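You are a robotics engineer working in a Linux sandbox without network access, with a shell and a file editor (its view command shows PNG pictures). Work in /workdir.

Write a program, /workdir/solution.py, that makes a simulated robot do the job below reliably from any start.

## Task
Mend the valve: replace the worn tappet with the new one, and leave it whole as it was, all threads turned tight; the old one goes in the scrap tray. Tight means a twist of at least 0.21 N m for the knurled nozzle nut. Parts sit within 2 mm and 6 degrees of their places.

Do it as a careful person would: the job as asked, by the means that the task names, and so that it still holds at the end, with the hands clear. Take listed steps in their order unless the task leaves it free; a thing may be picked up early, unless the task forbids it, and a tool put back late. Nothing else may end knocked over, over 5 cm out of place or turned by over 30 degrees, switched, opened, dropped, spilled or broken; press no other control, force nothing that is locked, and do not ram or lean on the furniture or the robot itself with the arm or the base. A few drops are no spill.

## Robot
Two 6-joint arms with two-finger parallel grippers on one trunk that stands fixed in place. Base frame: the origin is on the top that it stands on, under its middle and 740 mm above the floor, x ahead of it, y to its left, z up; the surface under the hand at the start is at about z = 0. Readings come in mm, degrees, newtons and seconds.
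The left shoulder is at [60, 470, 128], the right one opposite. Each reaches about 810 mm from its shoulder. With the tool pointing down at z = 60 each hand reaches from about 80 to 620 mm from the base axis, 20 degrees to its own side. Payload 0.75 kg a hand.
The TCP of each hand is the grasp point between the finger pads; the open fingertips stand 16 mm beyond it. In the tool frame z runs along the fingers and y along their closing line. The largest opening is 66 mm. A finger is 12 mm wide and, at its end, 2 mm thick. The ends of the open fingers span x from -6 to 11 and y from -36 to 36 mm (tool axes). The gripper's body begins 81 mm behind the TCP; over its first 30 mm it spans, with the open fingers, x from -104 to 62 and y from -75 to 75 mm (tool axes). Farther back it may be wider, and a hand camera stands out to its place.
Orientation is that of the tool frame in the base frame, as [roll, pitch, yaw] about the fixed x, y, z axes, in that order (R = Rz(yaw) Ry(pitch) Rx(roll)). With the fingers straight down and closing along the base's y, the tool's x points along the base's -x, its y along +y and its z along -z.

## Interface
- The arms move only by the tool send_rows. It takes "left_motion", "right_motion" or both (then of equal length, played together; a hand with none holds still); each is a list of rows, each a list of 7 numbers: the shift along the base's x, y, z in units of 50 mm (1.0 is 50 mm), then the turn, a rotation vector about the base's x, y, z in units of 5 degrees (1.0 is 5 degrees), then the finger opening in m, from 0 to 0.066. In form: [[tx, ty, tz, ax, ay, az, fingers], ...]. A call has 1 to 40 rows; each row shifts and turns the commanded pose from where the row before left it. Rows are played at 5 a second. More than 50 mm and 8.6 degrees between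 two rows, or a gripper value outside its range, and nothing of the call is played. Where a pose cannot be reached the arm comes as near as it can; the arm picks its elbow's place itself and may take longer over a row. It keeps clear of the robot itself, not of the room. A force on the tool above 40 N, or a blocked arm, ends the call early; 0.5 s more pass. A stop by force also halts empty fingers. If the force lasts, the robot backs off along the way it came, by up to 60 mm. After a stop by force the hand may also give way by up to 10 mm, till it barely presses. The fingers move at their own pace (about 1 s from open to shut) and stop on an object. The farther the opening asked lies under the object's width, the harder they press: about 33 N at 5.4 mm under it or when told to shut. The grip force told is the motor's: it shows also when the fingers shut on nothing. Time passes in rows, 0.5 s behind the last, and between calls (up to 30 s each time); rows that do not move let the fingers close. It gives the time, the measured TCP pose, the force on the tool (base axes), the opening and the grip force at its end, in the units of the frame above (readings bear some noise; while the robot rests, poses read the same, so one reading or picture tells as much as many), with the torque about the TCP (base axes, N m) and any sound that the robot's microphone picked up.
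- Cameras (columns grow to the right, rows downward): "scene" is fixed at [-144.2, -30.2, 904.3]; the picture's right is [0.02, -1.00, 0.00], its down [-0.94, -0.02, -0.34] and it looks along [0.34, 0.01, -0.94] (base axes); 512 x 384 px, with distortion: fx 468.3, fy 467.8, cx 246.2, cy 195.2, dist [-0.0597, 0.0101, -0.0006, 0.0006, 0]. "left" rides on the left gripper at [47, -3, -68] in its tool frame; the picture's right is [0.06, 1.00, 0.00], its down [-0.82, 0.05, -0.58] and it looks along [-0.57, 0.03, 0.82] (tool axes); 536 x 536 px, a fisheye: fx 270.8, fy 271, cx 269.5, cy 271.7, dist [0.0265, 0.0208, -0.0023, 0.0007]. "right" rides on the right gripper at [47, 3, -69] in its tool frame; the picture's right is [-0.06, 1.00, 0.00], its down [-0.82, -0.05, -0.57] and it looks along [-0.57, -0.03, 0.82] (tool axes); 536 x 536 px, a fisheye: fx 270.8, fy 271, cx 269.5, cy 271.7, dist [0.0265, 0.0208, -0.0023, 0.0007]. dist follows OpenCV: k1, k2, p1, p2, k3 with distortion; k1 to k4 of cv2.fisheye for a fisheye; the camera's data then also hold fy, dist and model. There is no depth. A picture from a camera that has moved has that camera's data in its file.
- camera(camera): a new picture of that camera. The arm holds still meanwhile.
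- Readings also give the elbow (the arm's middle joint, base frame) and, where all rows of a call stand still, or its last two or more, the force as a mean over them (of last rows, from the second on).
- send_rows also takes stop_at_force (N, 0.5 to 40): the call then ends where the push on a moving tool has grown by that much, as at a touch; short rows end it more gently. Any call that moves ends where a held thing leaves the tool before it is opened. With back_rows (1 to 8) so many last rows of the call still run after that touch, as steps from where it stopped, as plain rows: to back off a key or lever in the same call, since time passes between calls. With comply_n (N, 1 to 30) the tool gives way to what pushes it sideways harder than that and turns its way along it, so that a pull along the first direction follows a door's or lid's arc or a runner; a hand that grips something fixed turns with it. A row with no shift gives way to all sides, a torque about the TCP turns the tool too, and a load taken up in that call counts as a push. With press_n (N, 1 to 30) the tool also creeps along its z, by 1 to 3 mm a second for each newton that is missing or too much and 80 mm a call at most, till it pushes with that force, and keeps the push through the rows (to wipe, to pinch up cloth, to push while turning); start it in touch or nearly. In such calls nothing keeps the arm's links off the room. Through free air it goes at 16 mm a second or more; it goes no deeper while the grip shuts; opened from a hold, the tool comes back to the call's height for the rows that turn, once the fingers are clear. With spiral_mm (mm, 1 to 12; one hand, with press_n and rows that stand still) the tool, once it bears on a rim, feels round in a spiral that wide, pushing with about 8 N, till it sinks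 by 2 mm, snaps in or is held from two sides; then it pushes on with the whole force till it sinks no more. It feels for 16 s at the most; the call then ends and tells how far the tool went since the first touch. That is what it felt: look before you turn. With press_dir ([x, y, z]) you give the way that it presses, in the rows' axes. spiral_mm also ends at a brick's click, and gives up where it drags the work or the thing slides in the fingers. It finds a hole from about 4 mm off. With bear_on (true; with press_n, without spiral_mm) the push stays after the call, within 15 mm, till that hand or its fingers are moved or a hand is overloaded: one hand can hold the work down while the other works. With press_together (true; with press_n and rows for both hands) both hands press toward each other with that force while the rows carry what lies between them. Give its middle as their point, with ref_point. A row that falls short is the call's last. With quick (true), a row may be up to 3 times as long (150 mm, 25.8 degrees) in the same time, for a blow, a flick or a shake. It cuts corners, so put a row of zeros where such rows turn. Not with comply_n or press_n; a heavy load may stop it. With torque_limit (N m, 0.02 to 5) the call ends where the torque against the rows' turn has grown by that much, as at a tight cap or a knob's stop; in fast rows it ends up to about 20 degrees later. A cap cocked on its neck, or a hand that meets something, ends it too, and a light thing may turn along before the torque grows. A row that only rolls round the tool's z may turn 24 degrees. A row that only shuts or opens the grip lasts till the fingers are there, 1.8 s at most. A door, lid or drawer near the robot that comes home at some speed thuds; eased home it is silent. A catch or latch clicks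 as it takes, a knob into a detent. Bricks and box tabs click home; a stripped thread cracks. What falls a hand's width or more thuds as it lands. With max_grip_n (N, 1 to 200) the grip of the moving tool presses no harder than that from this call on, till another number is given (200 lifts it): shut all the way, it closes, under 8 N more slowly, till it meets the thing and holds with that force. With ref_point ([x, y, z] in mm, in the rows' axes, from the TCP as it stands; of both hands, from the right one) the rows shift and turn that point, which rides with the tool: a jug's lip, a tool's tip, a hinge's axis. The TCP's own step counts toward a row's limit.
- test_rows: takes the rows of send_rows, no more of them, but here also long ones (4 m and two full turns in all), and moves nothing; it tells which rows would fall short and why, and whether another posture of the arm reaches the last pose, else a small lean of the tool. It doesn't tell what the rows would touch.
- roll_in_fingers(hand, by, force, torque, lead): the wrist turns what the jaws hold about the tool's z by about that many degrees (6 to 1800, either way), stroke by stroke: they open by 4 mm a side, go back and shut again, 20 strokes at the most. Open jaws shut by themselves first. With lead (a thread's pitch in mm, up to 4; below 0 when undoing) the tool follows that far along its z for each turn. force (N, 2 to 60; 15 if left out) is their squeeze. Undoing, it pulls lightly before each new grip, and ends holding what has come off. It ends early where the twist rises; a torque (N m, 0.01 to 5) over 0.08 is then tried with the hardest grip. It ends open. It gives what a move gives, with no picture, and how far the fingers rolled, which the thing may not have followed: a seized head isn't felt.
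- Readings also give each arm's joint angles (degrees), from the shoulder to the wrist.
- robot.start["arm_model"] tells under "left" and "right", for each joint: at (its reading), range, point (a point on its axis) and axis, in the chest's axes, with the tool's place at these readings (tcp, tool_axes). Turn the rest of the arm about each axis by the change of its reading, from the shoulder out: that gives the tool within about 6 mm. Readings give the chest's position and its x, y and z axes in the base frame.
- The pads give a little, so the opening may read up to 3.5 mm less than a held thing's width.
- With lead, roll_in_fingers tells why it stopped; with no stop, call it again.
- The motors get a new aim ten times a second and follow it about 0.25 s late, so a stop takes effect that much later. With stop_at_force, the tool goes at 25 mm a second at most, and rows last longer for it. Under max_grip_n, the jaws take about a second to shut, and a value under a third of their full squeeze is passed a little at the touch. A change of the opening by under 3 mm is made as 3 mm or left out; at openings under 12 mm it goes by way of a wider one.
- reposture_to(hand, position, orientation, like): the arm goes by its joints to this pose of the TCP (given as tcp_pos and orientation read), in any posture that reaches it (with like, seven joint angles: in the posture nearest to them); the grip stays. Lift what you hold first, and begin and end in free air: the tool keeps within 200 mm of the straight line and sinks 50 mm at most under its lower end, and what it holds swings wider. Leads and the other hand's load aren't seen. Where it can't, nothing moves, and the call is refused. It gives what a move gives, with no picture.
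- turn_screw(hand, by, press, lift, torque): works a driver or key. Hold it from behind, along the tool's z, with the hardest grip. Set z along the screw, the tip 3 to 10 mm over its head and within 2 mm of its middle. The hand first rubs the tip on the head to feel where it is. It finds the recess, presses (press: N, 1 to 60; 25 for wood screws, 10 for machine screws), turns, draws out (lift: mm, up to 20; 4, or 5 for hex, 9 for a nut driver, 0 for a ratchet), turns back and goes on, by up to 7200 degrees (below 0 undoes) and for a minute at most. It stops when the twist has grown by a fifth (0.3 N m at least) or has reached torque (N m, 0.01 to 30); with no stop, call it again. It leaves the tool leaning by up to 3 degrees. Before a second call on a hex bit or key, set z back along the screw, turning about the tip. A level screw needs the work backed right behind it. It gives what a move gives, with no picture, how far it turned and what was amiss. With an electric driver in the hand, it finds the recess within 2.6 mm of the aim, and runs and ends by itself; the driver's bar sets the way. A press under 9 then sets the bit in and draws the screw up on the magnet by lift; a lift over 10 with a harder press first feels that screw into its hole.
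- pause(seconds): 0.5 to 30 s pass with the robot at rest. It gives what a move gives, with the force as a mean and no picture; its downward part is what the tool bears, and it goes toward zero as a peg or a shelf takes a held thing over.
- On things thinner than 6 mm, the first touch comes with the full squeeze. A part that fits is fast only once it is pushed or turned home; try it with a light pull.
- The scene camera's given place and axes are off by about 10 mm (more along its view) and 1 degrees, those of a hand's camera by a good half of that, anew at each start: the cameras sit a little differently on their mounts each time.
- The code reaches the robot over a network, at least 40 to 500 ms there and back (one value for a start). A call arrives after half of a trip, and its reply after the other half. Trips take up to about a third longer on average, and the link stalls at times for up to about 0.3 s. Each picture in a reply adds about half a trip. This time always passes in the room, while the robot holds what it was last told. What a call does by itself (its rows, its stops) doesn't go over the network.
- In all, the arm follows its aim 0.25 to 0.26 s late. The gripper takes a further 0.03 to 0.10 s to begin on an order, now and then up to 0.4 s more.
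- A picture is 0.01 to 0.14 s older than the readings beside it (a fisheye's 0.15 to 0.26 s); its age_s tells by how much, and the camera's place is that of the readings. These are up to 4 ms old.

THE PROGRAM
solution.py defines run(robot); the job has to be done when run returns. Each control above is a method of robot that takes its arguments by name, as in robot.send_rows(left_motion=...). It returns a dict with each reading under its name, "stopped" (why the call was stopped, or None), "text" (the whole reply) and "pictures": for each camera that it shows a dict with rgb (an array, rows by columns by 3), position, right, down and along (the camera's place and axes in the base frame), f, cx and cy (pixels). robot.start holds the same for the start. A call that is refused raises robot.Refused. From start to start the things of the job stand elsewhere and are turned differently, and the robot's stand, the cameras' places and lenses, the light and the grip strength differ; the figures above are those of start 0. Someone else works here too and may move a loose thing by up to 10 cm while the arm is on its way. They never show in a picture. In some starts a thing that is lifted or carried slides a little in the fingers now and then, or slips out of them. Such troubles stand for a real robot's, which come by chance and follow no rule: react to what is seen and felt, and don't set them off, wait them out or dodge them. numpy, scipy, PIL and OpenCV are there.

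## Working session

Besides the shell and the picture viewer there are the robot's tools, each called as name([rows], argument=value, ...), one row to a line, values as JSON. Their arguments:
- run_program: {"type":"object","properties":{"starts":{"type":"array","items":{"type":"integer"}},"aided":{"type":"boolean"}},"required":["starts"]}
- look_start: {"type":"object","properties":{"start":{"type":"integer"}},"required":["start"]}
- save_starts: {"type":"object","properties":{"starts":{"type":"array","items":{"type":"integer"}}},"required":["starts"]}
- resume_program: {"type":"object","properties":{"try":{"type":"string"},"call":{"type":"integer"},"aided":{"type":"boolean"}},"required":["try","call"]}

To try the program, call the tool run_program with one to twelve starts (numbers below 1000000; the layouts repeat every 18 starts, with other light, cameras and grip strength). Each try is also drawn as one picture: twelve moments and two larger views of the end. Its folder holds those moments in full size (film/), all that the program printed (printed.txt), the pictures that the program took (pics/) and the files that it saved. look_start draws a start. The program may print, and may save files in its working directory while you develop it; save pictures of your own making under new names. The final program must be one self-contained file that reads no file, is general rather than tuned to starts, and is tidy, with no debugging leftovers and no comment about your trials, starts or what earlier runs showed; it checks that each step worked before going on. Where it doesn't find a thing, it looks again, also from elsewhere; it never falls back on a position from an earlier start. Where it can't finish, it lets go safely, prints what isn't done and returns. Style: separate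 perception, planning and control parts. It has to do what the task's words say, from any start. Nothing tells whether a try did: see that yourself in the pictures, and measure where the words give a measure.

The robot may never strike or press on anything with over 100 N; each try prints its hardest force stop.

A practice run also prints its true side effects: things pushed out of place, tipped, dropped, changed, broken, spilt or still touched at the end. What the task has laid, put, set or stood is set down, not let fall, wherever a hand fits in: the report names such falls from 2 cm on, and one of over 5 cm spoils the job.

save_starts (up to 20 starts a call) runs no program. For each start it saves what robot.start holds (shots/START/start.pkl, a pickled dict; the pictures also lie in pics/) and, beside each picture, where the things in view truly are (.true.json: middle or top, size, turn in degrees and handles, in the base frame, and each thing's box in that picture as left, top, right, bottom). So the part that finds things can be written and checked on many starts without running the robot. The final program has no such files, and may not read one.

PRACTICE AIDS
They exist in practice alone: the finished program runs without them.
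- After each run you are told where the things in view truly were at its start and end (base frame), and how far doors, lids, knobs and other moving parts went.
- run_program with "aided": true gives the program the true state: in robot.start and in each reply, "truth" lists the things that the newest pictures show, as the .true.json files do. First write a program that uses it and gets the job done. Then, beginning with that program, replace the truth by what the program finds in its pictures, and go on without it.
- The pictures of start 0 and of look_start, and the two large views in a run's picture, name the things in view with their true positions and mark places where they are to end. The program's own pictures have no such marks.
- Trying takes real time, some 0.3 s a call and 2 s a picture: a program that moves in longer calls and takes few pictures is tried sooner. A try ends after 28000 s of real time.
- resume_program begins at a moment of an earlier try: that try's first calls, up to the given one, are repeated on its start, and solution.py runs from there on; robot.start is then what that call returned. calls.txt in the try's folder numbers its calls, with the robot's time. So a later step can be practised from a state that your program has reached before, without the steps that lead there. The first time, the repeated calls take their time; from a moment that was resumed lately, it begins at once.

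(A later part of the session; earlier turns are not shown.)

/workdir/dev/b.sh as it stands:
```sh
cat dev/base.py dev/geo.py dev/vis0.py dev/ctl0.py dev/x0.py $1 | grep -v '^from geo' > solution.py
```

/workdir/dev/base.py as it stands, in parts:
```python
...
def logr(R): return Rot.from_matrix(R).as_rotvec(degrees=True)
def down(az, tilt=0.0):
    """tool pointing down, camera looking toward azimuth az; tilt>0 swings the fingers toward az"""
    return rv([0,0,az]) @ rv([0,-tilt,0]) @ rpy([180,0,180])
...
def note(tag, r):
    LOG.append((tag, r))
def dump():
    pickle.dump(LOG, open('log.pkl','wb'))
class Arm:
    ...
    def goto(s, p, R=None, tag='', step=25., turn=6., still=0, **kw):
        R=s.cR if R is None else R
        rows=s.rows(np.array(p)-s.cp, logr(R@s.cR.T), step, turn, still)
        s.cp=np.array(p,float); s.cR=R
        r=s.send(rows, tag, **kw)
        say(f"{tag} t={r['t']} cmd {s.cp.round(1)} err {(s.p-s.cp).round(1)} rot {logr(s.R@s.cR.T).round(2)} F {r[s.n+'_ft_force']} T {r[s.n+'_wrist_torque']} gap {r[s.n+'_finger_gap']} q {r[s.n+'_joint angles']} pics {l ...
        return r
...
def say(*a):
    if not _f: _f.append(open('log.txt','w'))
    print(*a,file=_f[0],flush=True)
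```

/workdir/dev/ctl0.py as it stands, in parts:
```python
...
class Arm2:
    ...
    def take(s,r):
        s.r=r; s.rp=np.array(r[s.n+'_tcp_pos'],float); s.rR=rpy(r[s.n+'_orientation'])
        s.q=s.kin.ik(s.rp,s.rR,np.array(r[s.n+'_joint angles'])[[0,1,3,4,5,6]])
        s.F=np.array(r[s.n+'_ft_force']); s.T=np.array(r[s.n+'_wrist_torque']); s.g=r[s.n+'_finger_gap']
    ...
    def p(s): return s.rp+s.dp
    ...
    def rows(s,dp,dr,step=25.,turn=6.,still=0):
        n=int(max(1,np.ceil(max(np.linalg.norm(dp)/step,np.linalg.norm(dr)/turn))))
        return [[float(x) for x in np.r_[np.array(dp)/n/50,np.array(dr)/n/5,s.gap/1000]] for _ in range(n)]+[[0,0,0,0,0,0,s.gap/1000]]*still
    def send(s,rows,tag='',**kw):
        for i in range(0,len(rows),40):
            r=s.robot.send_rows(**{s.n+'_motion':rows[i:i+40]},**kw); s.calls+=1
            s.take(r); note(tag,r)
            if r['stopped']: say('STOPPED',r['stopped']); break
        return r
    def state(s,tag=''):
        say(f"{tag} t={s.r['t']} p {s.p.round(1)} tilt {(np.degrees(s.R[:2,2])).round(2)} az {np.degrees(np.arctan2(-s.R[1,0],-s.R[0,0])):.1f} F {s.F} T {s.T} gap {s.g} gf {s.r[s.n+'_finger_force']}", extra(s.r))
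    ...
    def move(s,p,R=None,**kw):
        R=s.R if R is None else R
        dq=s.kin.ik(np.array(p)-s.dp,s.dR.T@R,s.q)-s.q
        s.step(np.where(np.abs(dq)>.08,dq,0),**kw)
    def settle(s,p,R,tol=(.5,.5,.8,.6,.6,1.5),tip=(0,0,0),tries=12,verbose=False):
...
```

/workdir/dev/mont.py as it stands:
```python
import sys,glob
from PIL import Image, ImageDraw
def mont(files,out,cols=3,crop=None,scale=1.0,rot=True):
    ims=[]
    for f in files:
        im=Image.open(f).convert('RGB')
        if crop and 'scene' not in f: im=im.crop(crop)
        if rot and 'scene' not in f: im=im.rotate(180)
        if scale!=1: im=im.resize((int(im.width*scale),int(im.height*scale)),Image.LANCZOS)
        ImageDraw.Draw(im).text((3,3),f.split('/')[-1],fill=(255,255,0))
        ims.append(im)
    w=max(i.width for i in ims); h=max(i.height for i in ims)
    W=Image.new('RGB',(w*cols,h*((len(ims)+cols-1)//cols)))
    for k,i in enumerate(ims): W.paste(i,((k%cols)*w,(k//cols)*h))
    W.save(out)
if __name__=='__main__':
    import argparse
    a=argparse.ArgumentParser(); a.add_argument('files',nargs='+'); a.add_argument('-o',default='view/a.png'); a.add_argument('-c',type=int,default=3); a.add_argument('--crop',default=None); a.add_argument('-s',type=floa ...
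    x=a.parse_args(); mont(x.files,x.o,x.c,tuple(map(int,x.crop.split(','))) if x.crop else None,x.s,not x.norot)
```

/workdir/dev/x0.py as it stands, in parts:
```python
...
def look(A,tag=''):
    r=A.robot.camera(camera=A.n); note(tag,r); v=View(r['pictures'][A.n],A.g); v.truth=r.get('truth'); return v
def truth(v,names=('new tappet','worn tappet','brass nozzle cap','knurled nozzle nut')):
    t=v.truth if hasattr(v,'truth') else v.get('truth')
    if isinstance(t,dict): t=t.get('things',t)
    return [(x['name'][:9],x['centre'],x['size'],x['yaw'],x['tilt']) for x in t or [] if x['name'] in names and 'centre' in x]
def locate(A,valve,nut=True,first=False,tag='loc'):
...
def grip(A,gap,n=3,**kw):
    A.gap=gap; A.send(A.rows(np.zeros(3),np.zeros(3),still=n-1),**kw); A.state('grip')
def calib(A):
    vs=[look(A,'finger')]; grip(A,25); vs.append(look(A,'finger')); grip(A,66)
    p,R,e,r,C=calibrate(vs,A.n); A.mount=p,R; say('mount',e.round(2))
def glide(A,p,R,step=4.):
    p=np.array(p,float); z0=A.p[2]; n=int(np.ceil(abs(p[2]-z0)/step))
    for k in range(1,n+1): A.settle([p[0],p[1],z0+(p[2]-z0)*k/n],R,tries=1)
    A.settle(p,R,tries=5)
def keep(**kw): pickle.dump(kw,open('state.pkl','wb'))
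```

```bash
cd /workdir; sed -E 's/  +/ /g' runs/007_start0/log.txt | grep -v '^right_\|^chest'; cat runs/007_start0/calls.txt | tail -20
```

```text
grip t=7.3 p [145.7 104.1 193. ] tilt [-0.87 1.36] az -79.2 F [ 0.9 2.3 -0.6] T [ 0.16 -0.03 0. ] gap 24.5 gf 0.0 {}
grip t=9.5 p [144.7 103.7 193.1] tilt [-0.77 1.38] az -79.1 F [-1. 5.5 -2.2] T [-0.11 -0.12 -0.02] gap 66.0 gf 0.2 {}
mount [ 4.75 2.76 -7.04 -0.29 -0.05 -0.41]
locate [0.23 4.93 1.76 0.27 3.19 1.58] 151 0.24 dp [0.23 4.93 1.76] [0.27 3.19 1.58] [('new tappe', [193.0, 190.0, 24.0], [15.0, 15.0, 48.0], 178.0, 0), ('brass noz', [145.0, 40.0, 109.0], [21.0, 21.0, 30.0], -90.0, 0), ('knurled n', [145.0, 40.0, 98.0], [33.0, 33.0, 28.0], -90.0, 0)]
locate [ 0.13 0.52 -0.11 0.15 -0.07 0.34] 142 0.23 dp [0.36 5.45 1.65] [0.41 3.12 1.93] [('new tappe', [193.0, 190.0, 24.0], [15.0, 15.0, 48.0], 178.0, 0), ('brass noz', [145.0, 40.0, 109.0], [21.0, 21.0, 30.0], -90.0, 0), ('knurled n', [145.0, 40.0, 98.0], [33.0, 33.0, 28.0], -90.0, 0)]
grip t=14.5 p [144.9 40.8 147.3] tilt [0.19 0.09] az -78.9 F [-0.5 0.3 1.6] T [ 0.01 -0.03 -0.02] gap 44.9 gf 0.2 {}
at nut t=28.6 p [145.2 40.4 107.8] tilt [0.15 0.29] az -78.8 F [-0.7 2.9 -2. ] T [-0.12 -0.11 -0.01] gap 44.9 gf 0.1 {}
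locate [ 0.06 -0.07 0.25 0. 0.04 0.2 ] 128 0.28 dp [0.42 5.38 1.9 ] [0.4 3.16 2.12] [('new tappe', [193.0, 190.0, 24.0], [15.0, 15.0, 48.0], 178.0, 0), ('brass noz', [145.0, 40.0, 109.0], [21.0, 21.0, 30.0], -90.0, 0), ('knurled n', [145.0, 40.0, 98.0], [33.0, 33.0, 28.0], -90.0, 0)]
at nut t=28.6 p [145.2 40.4 108.1] tilt [0.1 0.29] az -78.6 F [-0.7 2.9 -2. ] T [-0.12 -0.11 -0.01] gap 44.9 gf 0.1 {}
roll t=75.6 p [147.2 37.4 95.6] tilt [-1.13 0.29] az 77.0 F [-0.1 -2.7 2.3] T [ 0.02 -0.1 0.14] gap 36.7 gf 20.4 {'stopped': 'the grip shut on nothing', 'fingers rolled': -150.0, 'strokes': 2}
t: 75.6
left_tcp_pos: [146.8, 32.0, 93.7]
left_orientation: [-178.0, 0.4, -105.1]
left_ft_force: [-0.1, -2.7, 2.3]
left_mean force: [-0.04, -3.92, 2.19]
left_wrist_torque: [0.02, -0.1, 0.14]
left_finger_gap: 36.7
left_finger_force: 20.4
left_joint angles: [79.7, 20.4, 0.0, 88.1, -2.1, 71.0, 155.2]
left_elbow: [89.0, 311.9, 388.1]
fingers rolled: -150.0
strokes: 2
stopped: the grip shut on nothing
[('new tappe', [193.0, 190.0, 24.0], [15.0, 15.0, 48.0], 178.0, 0), ('brass noz', [145.0, 40.0, 109.0], [21.0, 21.0, 30.0], -90.0, 0), ('knurled n', [145.0, 40.0, 98.0], [33.0, 33.0, 28.0], 64.0, 0)]
roll t=78.2 p [147.1 36.9 95.6] tilt [-1.15 0.24] az 78.4 F [-1.5 -2.8 -1.5] T [-0.18 -0.28 0.25] gap 36.0 gf 32.5 {'stopped': 'the jaws are shut, and hold nothing', 'fingers rolled': 0.0, 'strokes': 0}
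[('new tappe', [193.0, 190.0, 24.0], [15.0, 15.0, 48.0], 178.0, 0), ('brass noz', [145.0, 40.0, 109.0], [21.0, 21.0, 30.0], -90.0, 0), ('knurled n', [145.0, 40.0, 98.0], [33.0, 33.0, 28.0], 68.0, 0)]
roll t=80.8 p [147.2 36.7 95.6] tilt [-1.17 0.16] az 79.0 F [-0.1 -1.6 -3.3] T [-0.32 -0.3 0.17] gap 36.0 gf 32.7 {'stopped': 'the jaws are shut, and hold nothing', 'fingers rolled': 0.0, 'strokes': 0}
[('new tappe', [193.0, 190.0, 24.0], [15.0, 15.0, 48.0], 178.0, 0), ('brass noz', [145.0, 40.0, 109.0], [21.0, 21.0, 30.0], -90.0, 0), ('knurled n', [145.0, 40.0, 98.0], [33.0, 33.0, 28.0], 69.0, 0)]
roll t=83.3 p [147.1 36.5 95.6] tilt [-1.07 0.17] az 79.7 F [-1.1 -2.2 -2.5] T [-0.19 0.22 0.13] gap 35.7 gf 32.4 {'stopped': 'the jaws are shut, and hold nothing', 'fingers rolled': 0.0, 'strokes': 0}
[('new tappe', [193.0, 190.0, 24.0], [15.0, 15.0, 48.0], 178.0, 0), ('brass noz', [145.0, 40.0, 109.0], [21.0, 21.0, 30.0], -90.0, 0), ('knurled n', [145.0, 40.0, 98.0], [33.0, 33.0, 28.0], 71.0, 0)]
roll t=85.9 p [147.1 36.4 95.6] tilt [-1.07 0.17] az 79.8 F [-0.2 -6. 1.6] T [ 0.07 -0.15 0.09] gap 35.7 gf 32.8 {'stopped': 'the jaws are shut, and hold nothing', 'fingers rolled': 0.0, 'strokes': 0}
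[('new tappe', [193.0, 190.0, 24.0], [15.0, 15.0, 48.0], 178.0, 0), ('brass noz', [145.0, 40.0, 109.0], [21.0, 21.0, 30.0], -90.0, 0), ('knurled n', [145.0, 40.0, 98.0], [33.0, 33.0, 28.0], 71.0, 0)]
roll t=88.4 p [147. 35.8 95.6] tilt [-1.19 0.05] az 81.5 F [-1.3 -1. -4.1] T [-0.23 -0.19 0.2 ] gap 35.4 gf 32.9 {'stopped': 'the jaws are shut, and hold nothing', 'fingers rolled': 0.0, 'strokes': 0}
[('new tappe', [193.0, 190.0, 24.0], [15.0, 15.0, 48.0], 178.0, 0), ('brass noz', [145.0, 40.0, 109.0], [21.0, 21.0, 30.0], -90.0, 0), ('knurled n', [145.0, 40.0, 98.0], [33.0, 33.0, 28.0], 75.0, 0)]
roll t=91.0 p [146.9 35.6 95.6] tilt [-1.19 0.07] az 82.1 F [-1.1 -2.7 -2.3] T [-0.09 0.26 0.19] gap 35.4 gf 33.0 {'stopped': 'the jaws are shut, and hold nothing', 'fingers rolled': 0.0, 'strokes': 0}
[('new tappe', [193.0, 190.0, 24.0], [15.0, 15.0, 48.0], 178.0, 0), ('brass noz', [145.0, 40.0, 109.0], [21.0, 21.0, 30.0], -90.0, 0), ('knurled n', [145.0, 40.0, 98.0], [33.0, 33.0, 28.0], 76.0, 0)]
roll t=93.6 p [146.9 35.5 95.6] tilt [-1.19 0.09] az 82.5 F [-0.1 -5.4 -2.8] T [-0.26 -0.4 0.21] gap 35.0 gf 33.3 {'stopped': 'the jaws are shut, and hold nothing', 'fingers rolled': 0.0, 'strokes': 0}
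[('new tappe', [193.0, 190.0, 24.0], [15.0, 15.0, 48.0], 178.0, 0), ('brass noz', [145.0, 40.0, 109.0], [21.0, 21.0, 30.0], -90.0, 0), ('knurled n', [145.0, 40.0, 98.0], [33.0, 33.0, 28.0], 77.0, 0)]
24 26.8 s send_rows
25 27.7 s send_rows
26 28.6 s send_rows
27 28.9 s camera
28 75.6 s roll_in_fingers
29 75.8 s camera
30 78.2 s roll_in_fingers
31 78.4 s camera
32 80.8 s roll_in_fingers
33 81.0 s camera
34 83.3 s roll_in_fingers
35 83.6 s camera
36 85.9 s roll_in_fingers
37 86.1 s camera
38 88.4 s roll_in_fingers
39 88.7 s camera
40 91.0 s roll_in_fingers
41 91.3 s camera
42 93.6 s roll_in_fingers
43 93.9 s camera
```

```bash
cd /workdir; ls runs/007_start0/pics/*.png | tr '\n' ' ' | sed 's#runs/007_start0/pics/##g'; python3 dev/mont.py $(ls runs/007_start0/pics/*left.png | sed -n '6,7p') runs/007_start0/film/06* -c 3
```

```text
000_left.png 000_right.png 000_scene.png 003_left.png 006_left.png 010_left.png 012_left.png 032_left.png 035_left.png 037_left.png 040_left.png 042_left.png 045_left.png 047_left.png 050_left.png 052_left.png 
```

View /workdir/view/a.png

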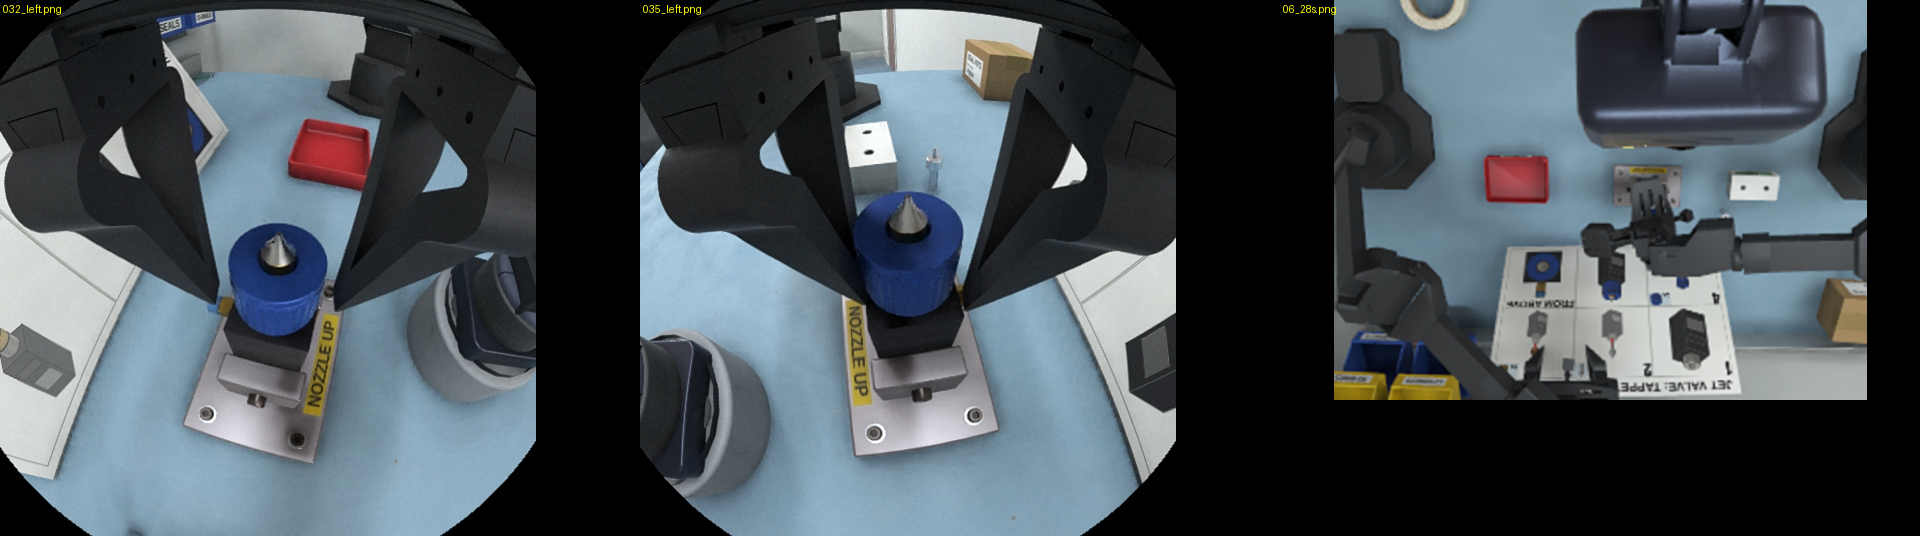

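```bash
cd /workdir; cat > dev/e6.py <<'EOF'
def twist(A,deg,dz=0,rate=12,**kw):
    n=int(np.ceil(abs(deg)/rate)); ax=-A.rR[:,2]
    r=A.send([[0,0,dz/n/50,*[float(x) for x in ax*deg/n/5],A.gap/1000]]*n,**kw); return r
def run(robot):
    np.set_printoptions(suppress=True,linewidth=200)
    L=Arm2(robot,'left'); V=np.array([145.,40]); R=down(-30)
    note('start',robot.start)
    try:
        L.move([200,200,290]); L.move([145,100,200],R); calib(L)
        L.move([145,40,170],R); locate(L,V,first=True)
        L.settle([*V,148],R); locate(L,V)
        grip(L,45); glide(L,[*V,108],R,step=8); L.state('at nut'); locate(L,V)
        for i in range(20):
            L.settle([*V,108+i*.4],R); L.state('at nut')
            grip(L,0,n=2)
            r=twist(L,110,.5); L.state('turned')
            z=L.p[2]; L.send(L.rows([0,0,10],np.zeros(3),step=5)); L.state('pull'); say(truth(r))
            if L.p[2]-z>3: break
            L.send(L.rows([0,0,-7],np.zeros(3))); grip(L,43,n=1)
            twist(L,-110,rate=22); L.state('back')
        v=look(L,'off'); keep(dp=L.dp,dR=L.dR,mount=L.mount)
        glide(L,[*V,150],down(80),step=10); v=look(L,'off'); say(truth(v))
    finally: dump()
EOF
sh dev/b.sh dev/e6.py
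```

```text
(no output)
```

run_program(starts=[0], aided=true)

```text
start 0: the program ran to its end; ended at 56 s after 53 calls; force stops 7, the hardest at 56 N; side effects: valve nut is still touched; picture: runs/008_start0/film.png
truly, at the start (base frame, mm): new tappet middle [193.0, 190.0, 24.0], turned 178.0 degrees; brass nozzle cap middle [145.0, 40.0, 109.0], turned -90.0 degrees; knurled nozzle nut middle [145.0, 40.0, 98.0], turned -90.0 degrees; scrap tray top [135.0, -210.0, 4.0], turned -90.0 degrees; leaflet middle [368.0, -22.0, 133.0], turned -87.0 degrees; tappet block middle [135.0, 240.0, 17.0], turned -90.0 degrees; scrap tray middle [135.0, -210.0, 11.0], turned -90.0 degrees; seal kit carton middle [395.0, 500.0, 43.0], turned -94.0 degrees
truly, at the end (base frame, mm): new tappet middle [193.0, 190.0, 24.0], turned 178.0 degrees; brass nozzle cap middle [145.0, 40.0, 109.0], turned -90.0 degrees; knurled nozzle nut middle [145.0, 40.0, 98.0], turned 18.0 degrees; scrap tray top [135.0, -210.0, 4.0], turned -90.0 degrees; leaflet middle [368.0, -22.0, 133.0], turned -87.0 degrees; tappet block middle [135.0, 240.0, 17.0], turned -90.0 degrees; scrap tray middle [135.0, -210.0, 11.0], turned -90.0 degrees
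```

```bash
cd /workdir; sed -E "s/  +/ /g; s/\('new tappe[^)]*\), //; s/\[21.0, 21.0, 30.0\], //; s/\[33.0, 33.0, 28.0\], //" runs/008_start0/log.txt | awk 'NR<28 || NR>1000' ; echo ...; sed -E "s/  +/ /g; s/\('new tappe[^)]*\), //; s/\[21.0, 21.0, 30.0\], //; s/\[33.0, 33.0, 28.0\], //" runs/008_start0/log.txt | tail -16; tail -3 runs/008_start0/calls.txt
```

```text
grip t=5.7 p [144.1 103.7 193.3] tilt [-0.11 0.99] az -30.4 F [-0.1 3.1 -0.9] T [0.12 0.08 0.03] gap 24.5 gf 0.2 {}
grip t=8.0 p [143.9 103.4 193.3] tilt [-0.11 0.99] az -30.4 F [-0.8 3.1 -0.7] T [ 0.13 -0.05 0. ] gap 66.0 gf 0.1 {}
mount [ 4.66 2.7 -7.05 -0.29 0.01 -0.45]
locate [0.22 4.78 2.35 0.14 3.12 1.6 ] 147 0.2 dp [0.22 4.78 2.35] [0.14 3.12 1.6 ] [('brass noz', [145.0, 40.0, 109.0], -90.0, 0), ('knurled n', [145.0, 40.0, 98.0], -90.0, 0)]
locate [ 0.24 0.57 -0.57 0.14 0.15 0.18] 142 0.18 dp [0.46 5.34 1.78] [0.27 3.27 1.79] [('brass noz', [145.0, 40.0, 109.0], -90.0, 0), ('knurled n', [145.0, 40.0, 98.0], -90.0, 0)]
grip t=21.9 p [144.8 41.5 148.1] tilt [0. 0.32] az -29.6 F [-0.8 4.3 -2.4] T [-0.12 -0.08 0.01] gap 44.9 gf 0.1 {}
at nut t=32.2 p [144.2 40.8 108.9] tilt [0.16 0.78] az -29.9 F [-0.7 0.8 -2.8] T [-0.13 -0.09 0. ] gap 44.9 gf 0.0 {}
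locate [-0.1 -0.09 0.08 0.03 -0.09 0.2 ] 118 0.37 dp [0.36 5.25 1.86] [0.3 3.18 1.99] [('brass noz', [145.0, 40.0, 109.0], -90.0, 0), ('knurled n', [145.0, 40.0, 98.0], -90.0, 0)]
at nut t=39.2 p [145.3 39.8 108.7] tilt [0.01 0.59] az -30.0 F [ 0.6 -1.4 -3.3] T [-0.04 0.04 -0.01] gap 44.9 gf 0.1 {}
grip t=40.5 p [145.4 39.8 109.1] tilt [0.01 0.6 ] az -29.9 F [ 2.3 -2.9 -3.3] T [0. 0.02 0.01] gap 32.0 gf 32.6 {}
turned t=43.3 p [144.7 39.4 110.9] tilt [1.88 4.1 ] az 79.6 F [ -0.9 3.1 -10.3] T [-0.2 0.04 -0.07] gap 32.0 gf 33.2 {}
pull t=44.4 p [145.2 40.4 114.5] tilt [1.75 4.76] az 80.1 F [ -0.6 4.4 -23.5] T [-0.21 0.08 -0.01] gap 32.0 gf 32.7 {}
[('brass noz', [145.0, 40.0, 109.0], -90.0, 0), ('knurled n', [145.0, 40.0, 98.0], 18.0, 0)]
STOPPED stopped in row 2 (left hand): the force on the tool passed its limit at 53 N (the readings are from after the stop); the commanded pose is now the measured one
STOPPED stopped in row 2 (left hand): the force on the tool passed its limit at 56 N (the readings are from after the stop); the commanded pose is now the measured one
STOPPED stopped in row 2 (left hand): the force on the tool passed its limit at 47 N (the readings are from after the stop); the commanded pose is now the measured one
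STOPPED stopped in row 2 (left hand): the force on the tool passed its limit at 50 N (the readings are from after the stop); the commanded pose is now the measured one
STOPPED stopped in row 2 (left hand): the force on the tool passed its limit at 50 N (the readings are from after the stop); the commanded pose is now the measured one
STOPPED stopped in row 2 (left hand): the force on the tool passed its limit at 50 N (the readings are from after the stop); the commanded pose is now the measured one
STOPPED stopped in row 2 (left hand): the force on the tool passed its limit at 48 N (the readings are from after the stop); the commanded pose is now the measured one
[('brass noz', [145.0, 40.0, 109.0], -90.0, 0), ('knurled n', [145.0, 40.0, 98.0], 18.0, 0)]
...
grip t=21.9 p [144.8 41.5 148.1] tilt [0. 0.32] az -29.6 F [-0.8 4.3 -2.4] T [-0.12 -0.08 0.01] gap 44.9 gf 0.1 {}
at nut t=32.2 p [144.2 40.8 108.9] tilt [0.16 0.78] az -29.9 F [-0.7 0.8 -2.8] T [-0.13 -0.09 0. ] gap 44.9 gf 0.0 {}
locate [-0.1 -0.09 0.08 0.03 -0.09 0.2 ] 118 0.37 dp [0.36 5.25 1.86] [0.3 3.18 1.99] [('brass noz', [145.0, 40.0, 109.0], -90.0, 0), ('knurled n', [145.0, 40.0, 98.0], -90.0, 0)]
at nut t=39.2 p [145.3 39.8 108.7] tilt [0.01 0.59] az -30.0 F [ 0.6 -1.4 -3.3] T [-0.04 0.04 -0.01] gap 44.9 gf 0.1 {}
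grip t=40.5 p [145.4 39.8 109.1] tilt [0.01 0.6 ] az -29.9 F [ 2.3 -2.9 -3.3] T [0. 0.02 0.01] gap 32.0 gf 32.6 {}
turned t=43.3 p [144.7 39.4 110.9] tilt [1.88 4.1 ] az 79.6 F [ -0.9 3.1 -10.3] T [-0.2 0.04 -0.07] gap 32.0 gf 33.2 {}
pull t=44.4 p [145.2 40.4 114.5] tilt [1.75 4.76] az 80.1 F [ -0.6 4.4 -23.5] T [-0.21 0.08 -0.01] gap 32.0 gf 32.7 {}
[('brass noz', [145.0, 40.0, 109.0], -90.0, 0), ('knurled n', [145.0, 40.0, 98.0], 18.0, 0)]
STOPPED stopped in row 2 (left hand): the force on the tool passed its limit at 53 N (the readings are from after the stop); the commanded pose is now the measured one
STOPPED stopped in row 2 (left hand): the force on the tool passed its limit at 56 N (the readings are from after the stop); the commanded pose is now the measured one
STOPPED stopped in row 2 (left hand): the force on the tool passed its limit at 47 N (the readings are from after the stop); the commanded pose is now the measured one
STOPPED stopped in row 2 (left hand): the force on the tool passed its limit at 50 N (the readings are from after the stop); the commanded pose is now the measured one
STOPPED stopped in row 2 (left hand): the force on the tool passed its limit at 50 N (the readings are from after the stop); the commanded pose is now the measured one
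STOPPED stopped in row 2 (left hand): the force on the tool passed its limit at 50 N (the readings are from after the stop); the commanded pose is now the measured one
STOPPED stopped in row 2 (left hand): the force on the tool passed its limit at 48 N (the readings are from after the stop); the commanded pose is now the measured one
[('brass noz', [145.0, 40.0, 109.0], -90.0, 0), ('knurled n', [145.0, 40.0, 98.0], 18.0, 0)]
51 54.6 s send_rows
52 56.0 s send_rows
53 56.2 s camera
```

```bash
cd /workdir; cat > dev/e7.py <<'EOF'
def run(robot):
    np.set_printoptions(suppress=True,linewidth=200)
    L=Arm(robot,'left')
    r=robot.test_rows(left_motion=[[0,0,0.2,0,0,0,.066]]); say(r)
    r=robot.test_rows(left_motion=[[-5,-3,-3,0,0,0,.066],[0,-10,0,0,0,0,.066]]); say(r['text'])
    L.goto([200,200,290],tag='up')
    o=Rot.from_matrix(down(-30)).as_euler('xyz',degrees=True).tolist()
    r=robot.reposture_to(hand='left',position=[145,100,200],orientation=o); say(r['text'][:900]); L.take(r); L.cp=np.array([145,100,200.]); L.cR=down(-30)
    for az in (-30,20,80,20,-30,-80,-30): L.goto([145,40,170],down(az),tag='az')
    for x in (95,80):
      for az in range(-170,100,20):
        rows=L.rows(np.array([x,40,108])-L.cp,logr(down(az)@L.cR.T),step=1000,turn=1000)
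        r=robot.test_rows(left_motion=[[float(v) for v in rows[0]]]); say(x,az,r['text'][:200])
    dump()
EOF
sh dev/b.sh dev/e7.py
```

```text
(no output)
```

run_program(starts=[0], aided=true)

```text
start 0: the program ran to its end; ended at 27 s after 39 calls; force stops 0; side effects: none; picture: runs/009_start0/film.png
truly, at the start (base frame, mm): new tappet middle [193.0, 190.0, 24.0], turned 178.0 degrees; brass nozzle cap middle [145.0, 40.0, 109.0], turned -90.0 degrees; knurled nozzle nut middle [145.0, 40.0, 98.0], turned -90.0 degrees; scrap tray top [135.0, -210.0, 4.0], turned -90.0 degrees; leaflet middle [368.0, -22.0, 133.0], turned -87.0 degrees; tappet block middle [135.0, 240.0, 17.0], turned -90.0 degrees; scrap tray middle [135.0, -210.0, 11.0], turned -90.0 degrees; seal kit carton middle [395.0, 500.0, 43.0], turned -94.0 degrees
truly, at the end (base frame, mm): new tappet middle [193.0, 190.0, 24.0], turned 178.0 degrees; brass nozzle cap middle [145.0, 40.0, 109.0], turned -90.0 degrees; knurled nozzle nut middle [145.0, 40.0, 98.0], turned -90.0 degrees; scrap tray top [135.0, -210.0, 4.0], turned -90.0 degrees; leaflet middle [368.0, -22.0, 133.0], turned -87.0 degrees; tappet block middle [135.0, 240.0, 17.0], turned -90.0 degrees; scrap tray middle [135.0, -210.0, 11.0], turned -90.0 degrees
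```

```bash
cd /workdir; sed -E "s/  +/ /g" runs/009_start0/log.txt | grep -v '^right_\|^chest' | cut -c1-420
```

```text
{'stopped': None, 'text': 'every row is in reach', 'every row is in reach': '', 'truth': [{'name': 'new tappet', 'centre': [193.0, 190.0, 24.0], 'size': [15.0, 15.0, 48.0], 'yaw': 178.0, 'tilt': 0, 'foot_top_z': [0.0, 48.0]}, {'name': 'brass nozzle cap', 'centre': [145.0, 40.0, 109.0], 'size': [21.0, 21.0, 30.0], 'yaw': -90.0, 'tilt': 0, 'foot_top_z': [94.0, 124.0]}, {'name': 'knurled nozzle nut', 'centre': [145.0, 4
left hand would fall short: row 2 (row 2: the arm would meet the robot's body; short by 473.0 mm and 0.0 degrees; no clear posture reaches the last pose from here)
up t=1.9 cmd [200. 200. 290.] err [ 2.7 -2.8 -0.1] rot [-0.1 -0.1 -0.1] F [2.5, -5.7, 2.7] T [-0.13, -0.11, -0.02] gap 66.0 q [62.2, -8.3, 0.0, 87.6, 0.2, 101.4, 62.1] pics []
t: 3.1
left_tcp_pos: [144.8, 101.0, 198.8]
left_orientation: [179.7, -0.3, 150.4]
left_ft_force: [-0.6, -0.5, 2.4]
left_wrist_torque: [0.15, -0.02, -0.03]
left_finger_gap: 66.0
left_finger_force: 0.1
left_joint angles: [77.0, 4.2, 0.0, 90.5, 0.1, 85.8, 47.4]
left_elbow: [78.1, 391.1, 422.9]
az t=4.4 cmd [145. 40. 170.] err [ 0.6 4.5 -6.2] rot [1.23 0.33 0.19] F [-0.9, 6.6, -1.5] T [0.16, 0.0, -0.03] gap 66.0 q [78.6, 16.1, 0.0, 80.8, 0.1, 84.4, 48.8] pics []
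az t=7.0 cmd [145. 40. 170.] err [-0.2 2.8 -6.5] rot [ 1.23 0.13 -0.2 ] F [-1.9, 4.8, -1.2] T [-0.01, 0.08, 0.02] gap 66.0 q [78.8, 16.4, 0.0, 80.4, 0.0, 84.4, 98.5] pics []
az t=9.7 cmd [145. 40. 170.] err [-0.3 1.7 -6.5] rot [ 0.96 0.24 -0.3 ] F [-0.4, 1.8, 0.7] T [0.05, -0.07, -0.04] gap 66.0 q [78.8, 16.5, 0.0, 80.4, 0.0, 84.1, 158.5] pics []
az t=12.4 cmd [145. 40. 170.] err [-0.2 1.6 -6.6] rot [0.88 0.22 0.3 ] F [-0.3, 1.5, 0.5] T [0.03, -0.08, -0.01] gap 66.0 q [78.8, 16.5, 0.0, 80.4, 0.1, 84.1, 99.1] pics []
az t=14.9 cmd [145. 40. 170.] err [-0.3 1.5 -6.6] rot [0.91 0.17 0.1 ] F [-1.5, 2.4, -0.7] T [-0.09, -0.08, 0.0] gap 66.0 q [78.8, 16.5, 0.0, 80.3, 0.1, 84.1, 48.8] pics []
az t=17.5 cmd [145. 40. 170.] err [-0.4 1.6 -6.5] rot [0.97 0.27 0.2 ] F [-0.5, 3.7, -1.1] T [-0.12, -0.07, -0.01] gap 66.0 q [78.8, 16.5, 0.0, 80.3, 0.1, 84.2, -1.0] pics []
az t=20.1 cmd [145. 40. 170.] err [-0.4 1.6 -6.5] rot [ 0.96 0.25 -0.5 ] F [-0.2, 1.4, -0.2] T [0.04, -0.06, -0.05] gap 66.0 q [78.8, 16.5, 0.0, 80.3, 0.1, 84.2, 48.2] pics []
95 -170 every row is in reach
95 -150 every row is in reach
95 -130 every row is in reach
95 -110 every row is in reach
95 -90 every row is in reach
95 -70 every row is in reach
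95 -50 every row is in reach
95 -30 every row is in reach
95 -10 every row is in reach
95 10 every row is in reach
95 30 every row is in reach
95 50 every row is in reach
95 70 every row is in reach
95 90 every row is in reach
80 -170 left hand would fall short: row 1 (row 1: the arm would meet the robot's body; short by 6.0 mm and 9.0 degrees; no clear posture reaches the last pose from here; it does with the tool turned by [-15.0
80 -150 every row is in reach
80 -130 every row is in reach
80 -110 every row is in reach
80 -90 every row is in reach
80 -70 every row is in reach
80 -50 every row is in reach
80 -30 every row is in reach
80 -10 every row is in reach
80 10 every row is in reach
80 30 every row is in reach
80 50 every row is in reach
80 70 every row is in reach
80 90 every row is in reach
```

```bash
cd /workdir; ls; ls dev runs; wc -l dev/*.py; cat dev/b.sh
```

```text
dev
pics
runs
shots
solution.py
start0
view
dev:
b.sh
ba0.py
ba1.py
base.py
ctl0.py
e1.py
e2.py
e3.py
e4.py
e5.py
e6.py
e7.py
edge.py
fing.pkl
fing0.py
fing1.py
geo.py
kin.py
mont.py
t1.py
t2.py
t3.py
vis0.py
x0.py

runs:
002_start1
003_start0
004_start0
004_start10
004_start3
005_start0
006_start0
006_start3
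007_start0
008_start0
009_start0
   32 dev/ba0.py
   62 dev/ba1.py
   43 dev/base.py
   77 dev/ctl0.py
   17 dev/e1.py
   19 dev/e2.py
   14 dev/e3.py
   11 dev/e4.py
   16 dev/e5.py
   23 dev/e6.py
   14 dev/e7.py
   19 dev/edge.py
   12 dev/fing0.py
   95 dev/fing1.py
   26 dev/geo.py
   17 dev/kin.py
   19 dev/mont.py
   10 dev/t1.py
   11 dev/t2.py
   21 dev/t3.py
  134 dev/vis0.py
   32 dev/x0.py
  724 total
cat dev/base.py dev/geo.py dev/vis0.py dev/ctl0.py dev/x0.py $1 | grep -v '^from geo' > solution.py
```

```bash
cd /workdir; cat dev/geo.py dev/base.py dev/ctl0.py
```

```text
import numpy as np, json, cv2
from scipy.spatial.transform import Rotation as Rot
def rpy(o): return Rot.from_euler('xyz', o, degrees=True).as_matrix()
def rv(v): return Rot.from_rotvec(np.asarray(v,float), degrees=True).as_matrix()
def logr(R): return Rot.from_matrix(R).as_rotvec(degrees=True)
def campose(c):
    R=np.array([c['right'],c['down'],c['along']],float).T
    u,s,vt=np.linalg.svd(R); return np.array(c['position'],float), u@vt
def proj(c,P,p=None,R=None):
    if p is None: p,R=campose(c)
    X=(np.asarray(P,float)-p)@R
    r=np.hypot(X[...,0],X[...,1]); k=c['dist']
    if c['model']=='fisheye':
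        th=np.arctan2(r,X[...,2]); t2=th*th
        s=th*(1+t2*(k[0]+t2*(k[1]+t2*(k[2]+t2*k[3]))))/np.maximum(r,1e-9)
        return np.stack([c['cx']+c['f']*X[...,0]*s, c['cy']+c['fy']*X[...,1]*s],-1)
    x=X[...,0]/X[...,2]; y=X[...,1]/X[...,2]; r2=x*x+y*y
    g=1+r2*(k[0]+r2*(k[1]+r2*k[4]))
    return np.stack([c['cx']+c['f']*(x*g+2*k[2]*x*y+k[3]*(r2+2*x*x)), c['cy']+c['fy']*(y*g+k[2]*(r2+2*y*y)+2*k[3]*x*y)],-1)
def ray(c,uv):
    uv=np.asarray(uv,float); x=(uv[...,0]-c['cx'])/c['f']; y=(uv[...,1]-c['cy'])/c['fy']; k=c['dist']
    d=np.hypot(x,y); th=d.copy()
    for _ in range(8):
        t2=th*th; th=d/(1+t2*(k[0]+t2*(k[1]+t2*(k[2]+t2*k[3]))))
    s=np.sin(th)/np.maximum(d,1e-9)
    return np.stack([x*s,y*s,np.cos(th)],-1)
import numpy as np, pickle, cv2
from scipy.spatial.transform import Rotation as Rot

def rpy(o): return Rot.from_euler('xyz', o, degrees=True).as_matrix()
def rv(v): return Rot.from_rotvec(np.asarray(v,float), degrees=True).as_matrix()
def logr(R): return Rot.from_matrix(R).as_rotvec(degrees=True)
def down(az, tilt=0.0):
    """tool pointing down, camera looking toward azimuth az; tilt>0 swings the fingers toward az"""
    return rv([0,0,az]) @ rv([0,-tilt,0]) @ rpy([180,0,180])
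LOG=[]
def note(tag, r):
    LOG.append((tag, r))
def dump():
    pickle.dump(LOG, open('log.pkl','wb'))
class Arm:
    def __init__(s, robot, name):
        s.robot=robot; s.n=name; s.gap=0.066
        s.take(robot.start); s.cp=s.p.copy(); s.cR=s.R.copy()
    def take(s, r):
        s.r=r
        s.p=np.array(r[s.n+'_tcp_pos'],float); s.R=rpy(r[s.n+'_orientation'])
    def rows(s, dp, dr, step=25., turn=6., still=0):
        n=int(max(1,np.ceil(max(np.linalg.norm(dp)/step, np.linalg.norm(dr)/turn))))
        return [list(np.r_[np.array(dp)/n/50, np.array(dr)/n/5, s.gap]) for _ in range(n)]+[[0,0,0,0,0,0,s.gap]]*still
    def send(s, rows, tag='', **kw):
        for i in range(0,len(rows),40):
            r=s.robot.send_rows(**{s.n+'_motion':[[float(x) for x in w] for w in rows[i:i+40]]}, **kw)
            s.take(r); note(tag,r)
            if r['stopped']: print('STOPPED', r['stopped']); break
        return r
    def goto(s, p, R=None, tag='', step=25., turn=6., still=0, **kw):
        R=s.cR if R is None else R
        rows=s.rows(np.array(p)-s.cp, logr(R@s.cR.T), step, turn, still)
        s.cp=np.array(p,float); s.cR=R
        r=s.send(rows, tag, **kw)
        say(f"{tag} t={r['t']} cmd {s.cp.round(1)} err {(s.p-s.cp).round(1)} rot {logr(s.R@s.cR.T).round(2)} F {r[s.n+'_ft_force']} T {r[s.n+'_wrist_torque']} gap {r[s.n+'_finger_gap']} q {r[s.n+'_joint angles']} pics {list(r.get('pictures',{}))}")
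        return r
    def shot(s, tag='', cam=None):
        r=s.robot.camera(camera=cam or s.n); note(tag,r); return r
_f=[]
def say(*a):
    if not _f: _f.append(open('log.txt','w'))
    print(*a,file=_f[0],flush=True)
class Kin:
    def __init__(s,start,hand):
        m=start['arm_model'][hand]; use=[0,1,3,4,5,6]; ch=np.array(start['chest position'])
        s.q0=np.array(m['at'])[use]; s.pt=np.array(m['point'])[use]+ch; s.ax=np.array(m['axis'])[use]; s.ax/=np.linalg.norm(s.ax,axis=1)[:,None]
        s.tcp=np.array(m['tcp'])+ch; u,_,vt=np.linalg.svd(np.array(m['tool_axes']).T); s.R0=u@vt
    def fk(s,q):
        R=np.eye(3); t=np.zeros(3); A=[];P=[]
        for a,p,d in zip(s.ax,s.pt,q-s.q0):
            A.append(R@a); P.append(R@p+t); Q=rv(a*d); t=R@(p-Q@p)+t; R=R@Q
        p=R@s.tcp+t; A=np.array(A); J=np.vstack([np.cross(A,p-np.array(P)).T*np.pi/180,A.T])
        return p,R@s.R0,J
    def ik(s,p,R,q):
        q=np.array(q,float)
        for _ in range(30):
            a,b,J=s.fk(q); d=np.linalg.solve(J,np.r_[p-a,logr(R@b.T)]); q=q+d/max(1,np.abs(d).max()/20)
            if np.abs(d).max()<1e-3: break
        return q
PLAY=np.array([.2,.6,.4,.17,.11,.1])
class Arm2:
    def __init__(s,robot,name):
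        s.robot=robot; s.n=name; s.gap=66.; s.kin=Kin(robot.start,name); s.slack=np.zeros(6); s.play=PLAY.copy()
        s.dp=np.zeros(3); s.dR=np.eye(3); s.take(robot.start); s.calls=0
    def take(s,r):
        s.r=r; s.rp=np.array(r[s.n+'_tcp_pos'],float); s.rR=rpy(r[s.n+'_orientation'])
        s.q=s.kin.ik(s.rp,s.rR,np.array(r[s.n+'_joint angles'])[[0,1,3,4,5,6]])
        s.F=np.array(r[s.n+'_ft_force']); s.T=np.array(r[s.n+'_wrist_torque']); s.g=r[s.n+'_finger_gap']
    @property
    def p(s): return s.rp+s.dp
    @property
    def R(s): return s.dR@s.rR
    def rows(s,dp,dr,step=25.,turn=6.,still=0):
        n=int(max(1,np.ceil(max(np.linalg.norm(dp)/step,np.linalg.norm(dr)/turn))))
        return [[float(x) for x in np.r_[np.array(dp)/n/50,np.array(dr)/n/5,s.gap/1000]] for _ in range(n)]+[[0,0,0,0,0,0,s.gap/1000]]*still
    def send(s,rows,tag='',**kw):
        for i in range(0,len(rows),40):
            r=s.robot.send_rows(**{s.n+'_motion':rows[i:i+40]},**kw); s.calls+=1
            s.take(r); note(tag,r)
            if r['stopped']: say('STOPPED',r['stopped']); break
        return r
    def state(s,tag=''):
        say(f"{tag} t={s.r['t']} p {s.p.round(1)} tilt {(np.degrees(s.R[:2,2])).round(2)} az {np.degrees(np.arctan2(-s.R[1,0],-s.R[0,0])):.1f} F {s.F} T {s.T} gap {s.g} gf {s.r[s.n+'_finger_force']}", extra(s.r))
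    def step(s,dq,push=None,step=25.,turn=6.,**kw):
        want=np.where(dq!=0,np.sign(dq)*s.play,s.slack*.5)
        dc=dq+want-s.slack+(0 if push is None else push)
        a,A,_=s.kin.fk(s.q+s.slack); b,B,_=s.kin.fk(s.q+s.slack+dc); q=s.q
        r=s.send(s.rows(b-a,logr(B@A.T),step,turn),**kw)
        moved=s.q-q; s.slack=np.clip(s.slack+dc-moved,-s.play,s.play)
        s.slack=np.where(np.abs(moved)>.25,np.sign(moved)*s.play,s.slack)
        return moved
    def move(s,p,R=None,**kw):
        R=s.R if R is None else R
        dq=s.kin.ik(np.array(p)-s.dp,s.dR.T@R,s.q)-s.q
        s.step(np.where(np.abs(dq)>.08,dq,0),**kw)
    def settle(s,p,R,tol=(.5,.5,.8,.6,.6,1.5),tip=(0,0,0),tries=12,verbose=False):
        tol=np.array(tol); tip=np.array(tip,float); stuck=np.zeros(6); p=np.array(p,float)
        for k in range(tries):
            err=np.r_[p-s.p-s.R@tip,logr(R@s.R.T)]
            if verbose: say('   ',k,err.round(2))
            if np.all(np.abs(err)<tol): break
            if np.abs(err[:3]).max()>15 or np.abs(err[3:]).max()>5:
                s.move(p-R@tip,R); continue
            J=s.kin.fk(s.q)[2]; J[:3]+=np.cross(J[3:].T,s.R@tip).T*np.pi/180
            A=J/tol[:,None]; b=err/tol; best=None
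            for mask in MASKS:
                x=np.zeros(6); x[mask]=np.linalg.lstsq(A[:,mask],b,rcond=None)[0]
                cost=((A@x-b)**2).sum()+((A[:,mask]*JITTER[mask])**2).sum()
                if best is None or cost<best[0]: best=cost,x
            dq=best[1]
            moved=s.step(dq,np.where(stuck*dq>0,stuck,0))
            stuck=np.where((dq!=0)&(moved/np.where(dq!=0,dq,1)<.3),np.sign(dq)*s.play*.3,0)
            if verbose: say('        dq',dq.round(2),'moved',moved.round(2))
        return k
import itertools
MASKS=[np.array(m) for m in itertools.product((False,True),repeat=6) if any(m)]
JITTER=np.array([.07,.12,.12,.07,.07,.1])
def extra(r):
    return {k:v for k,v in r.items() if not k.startswith(('left','right','chest')) and k not in('text','t','truth','pictures') and v is not None}
```

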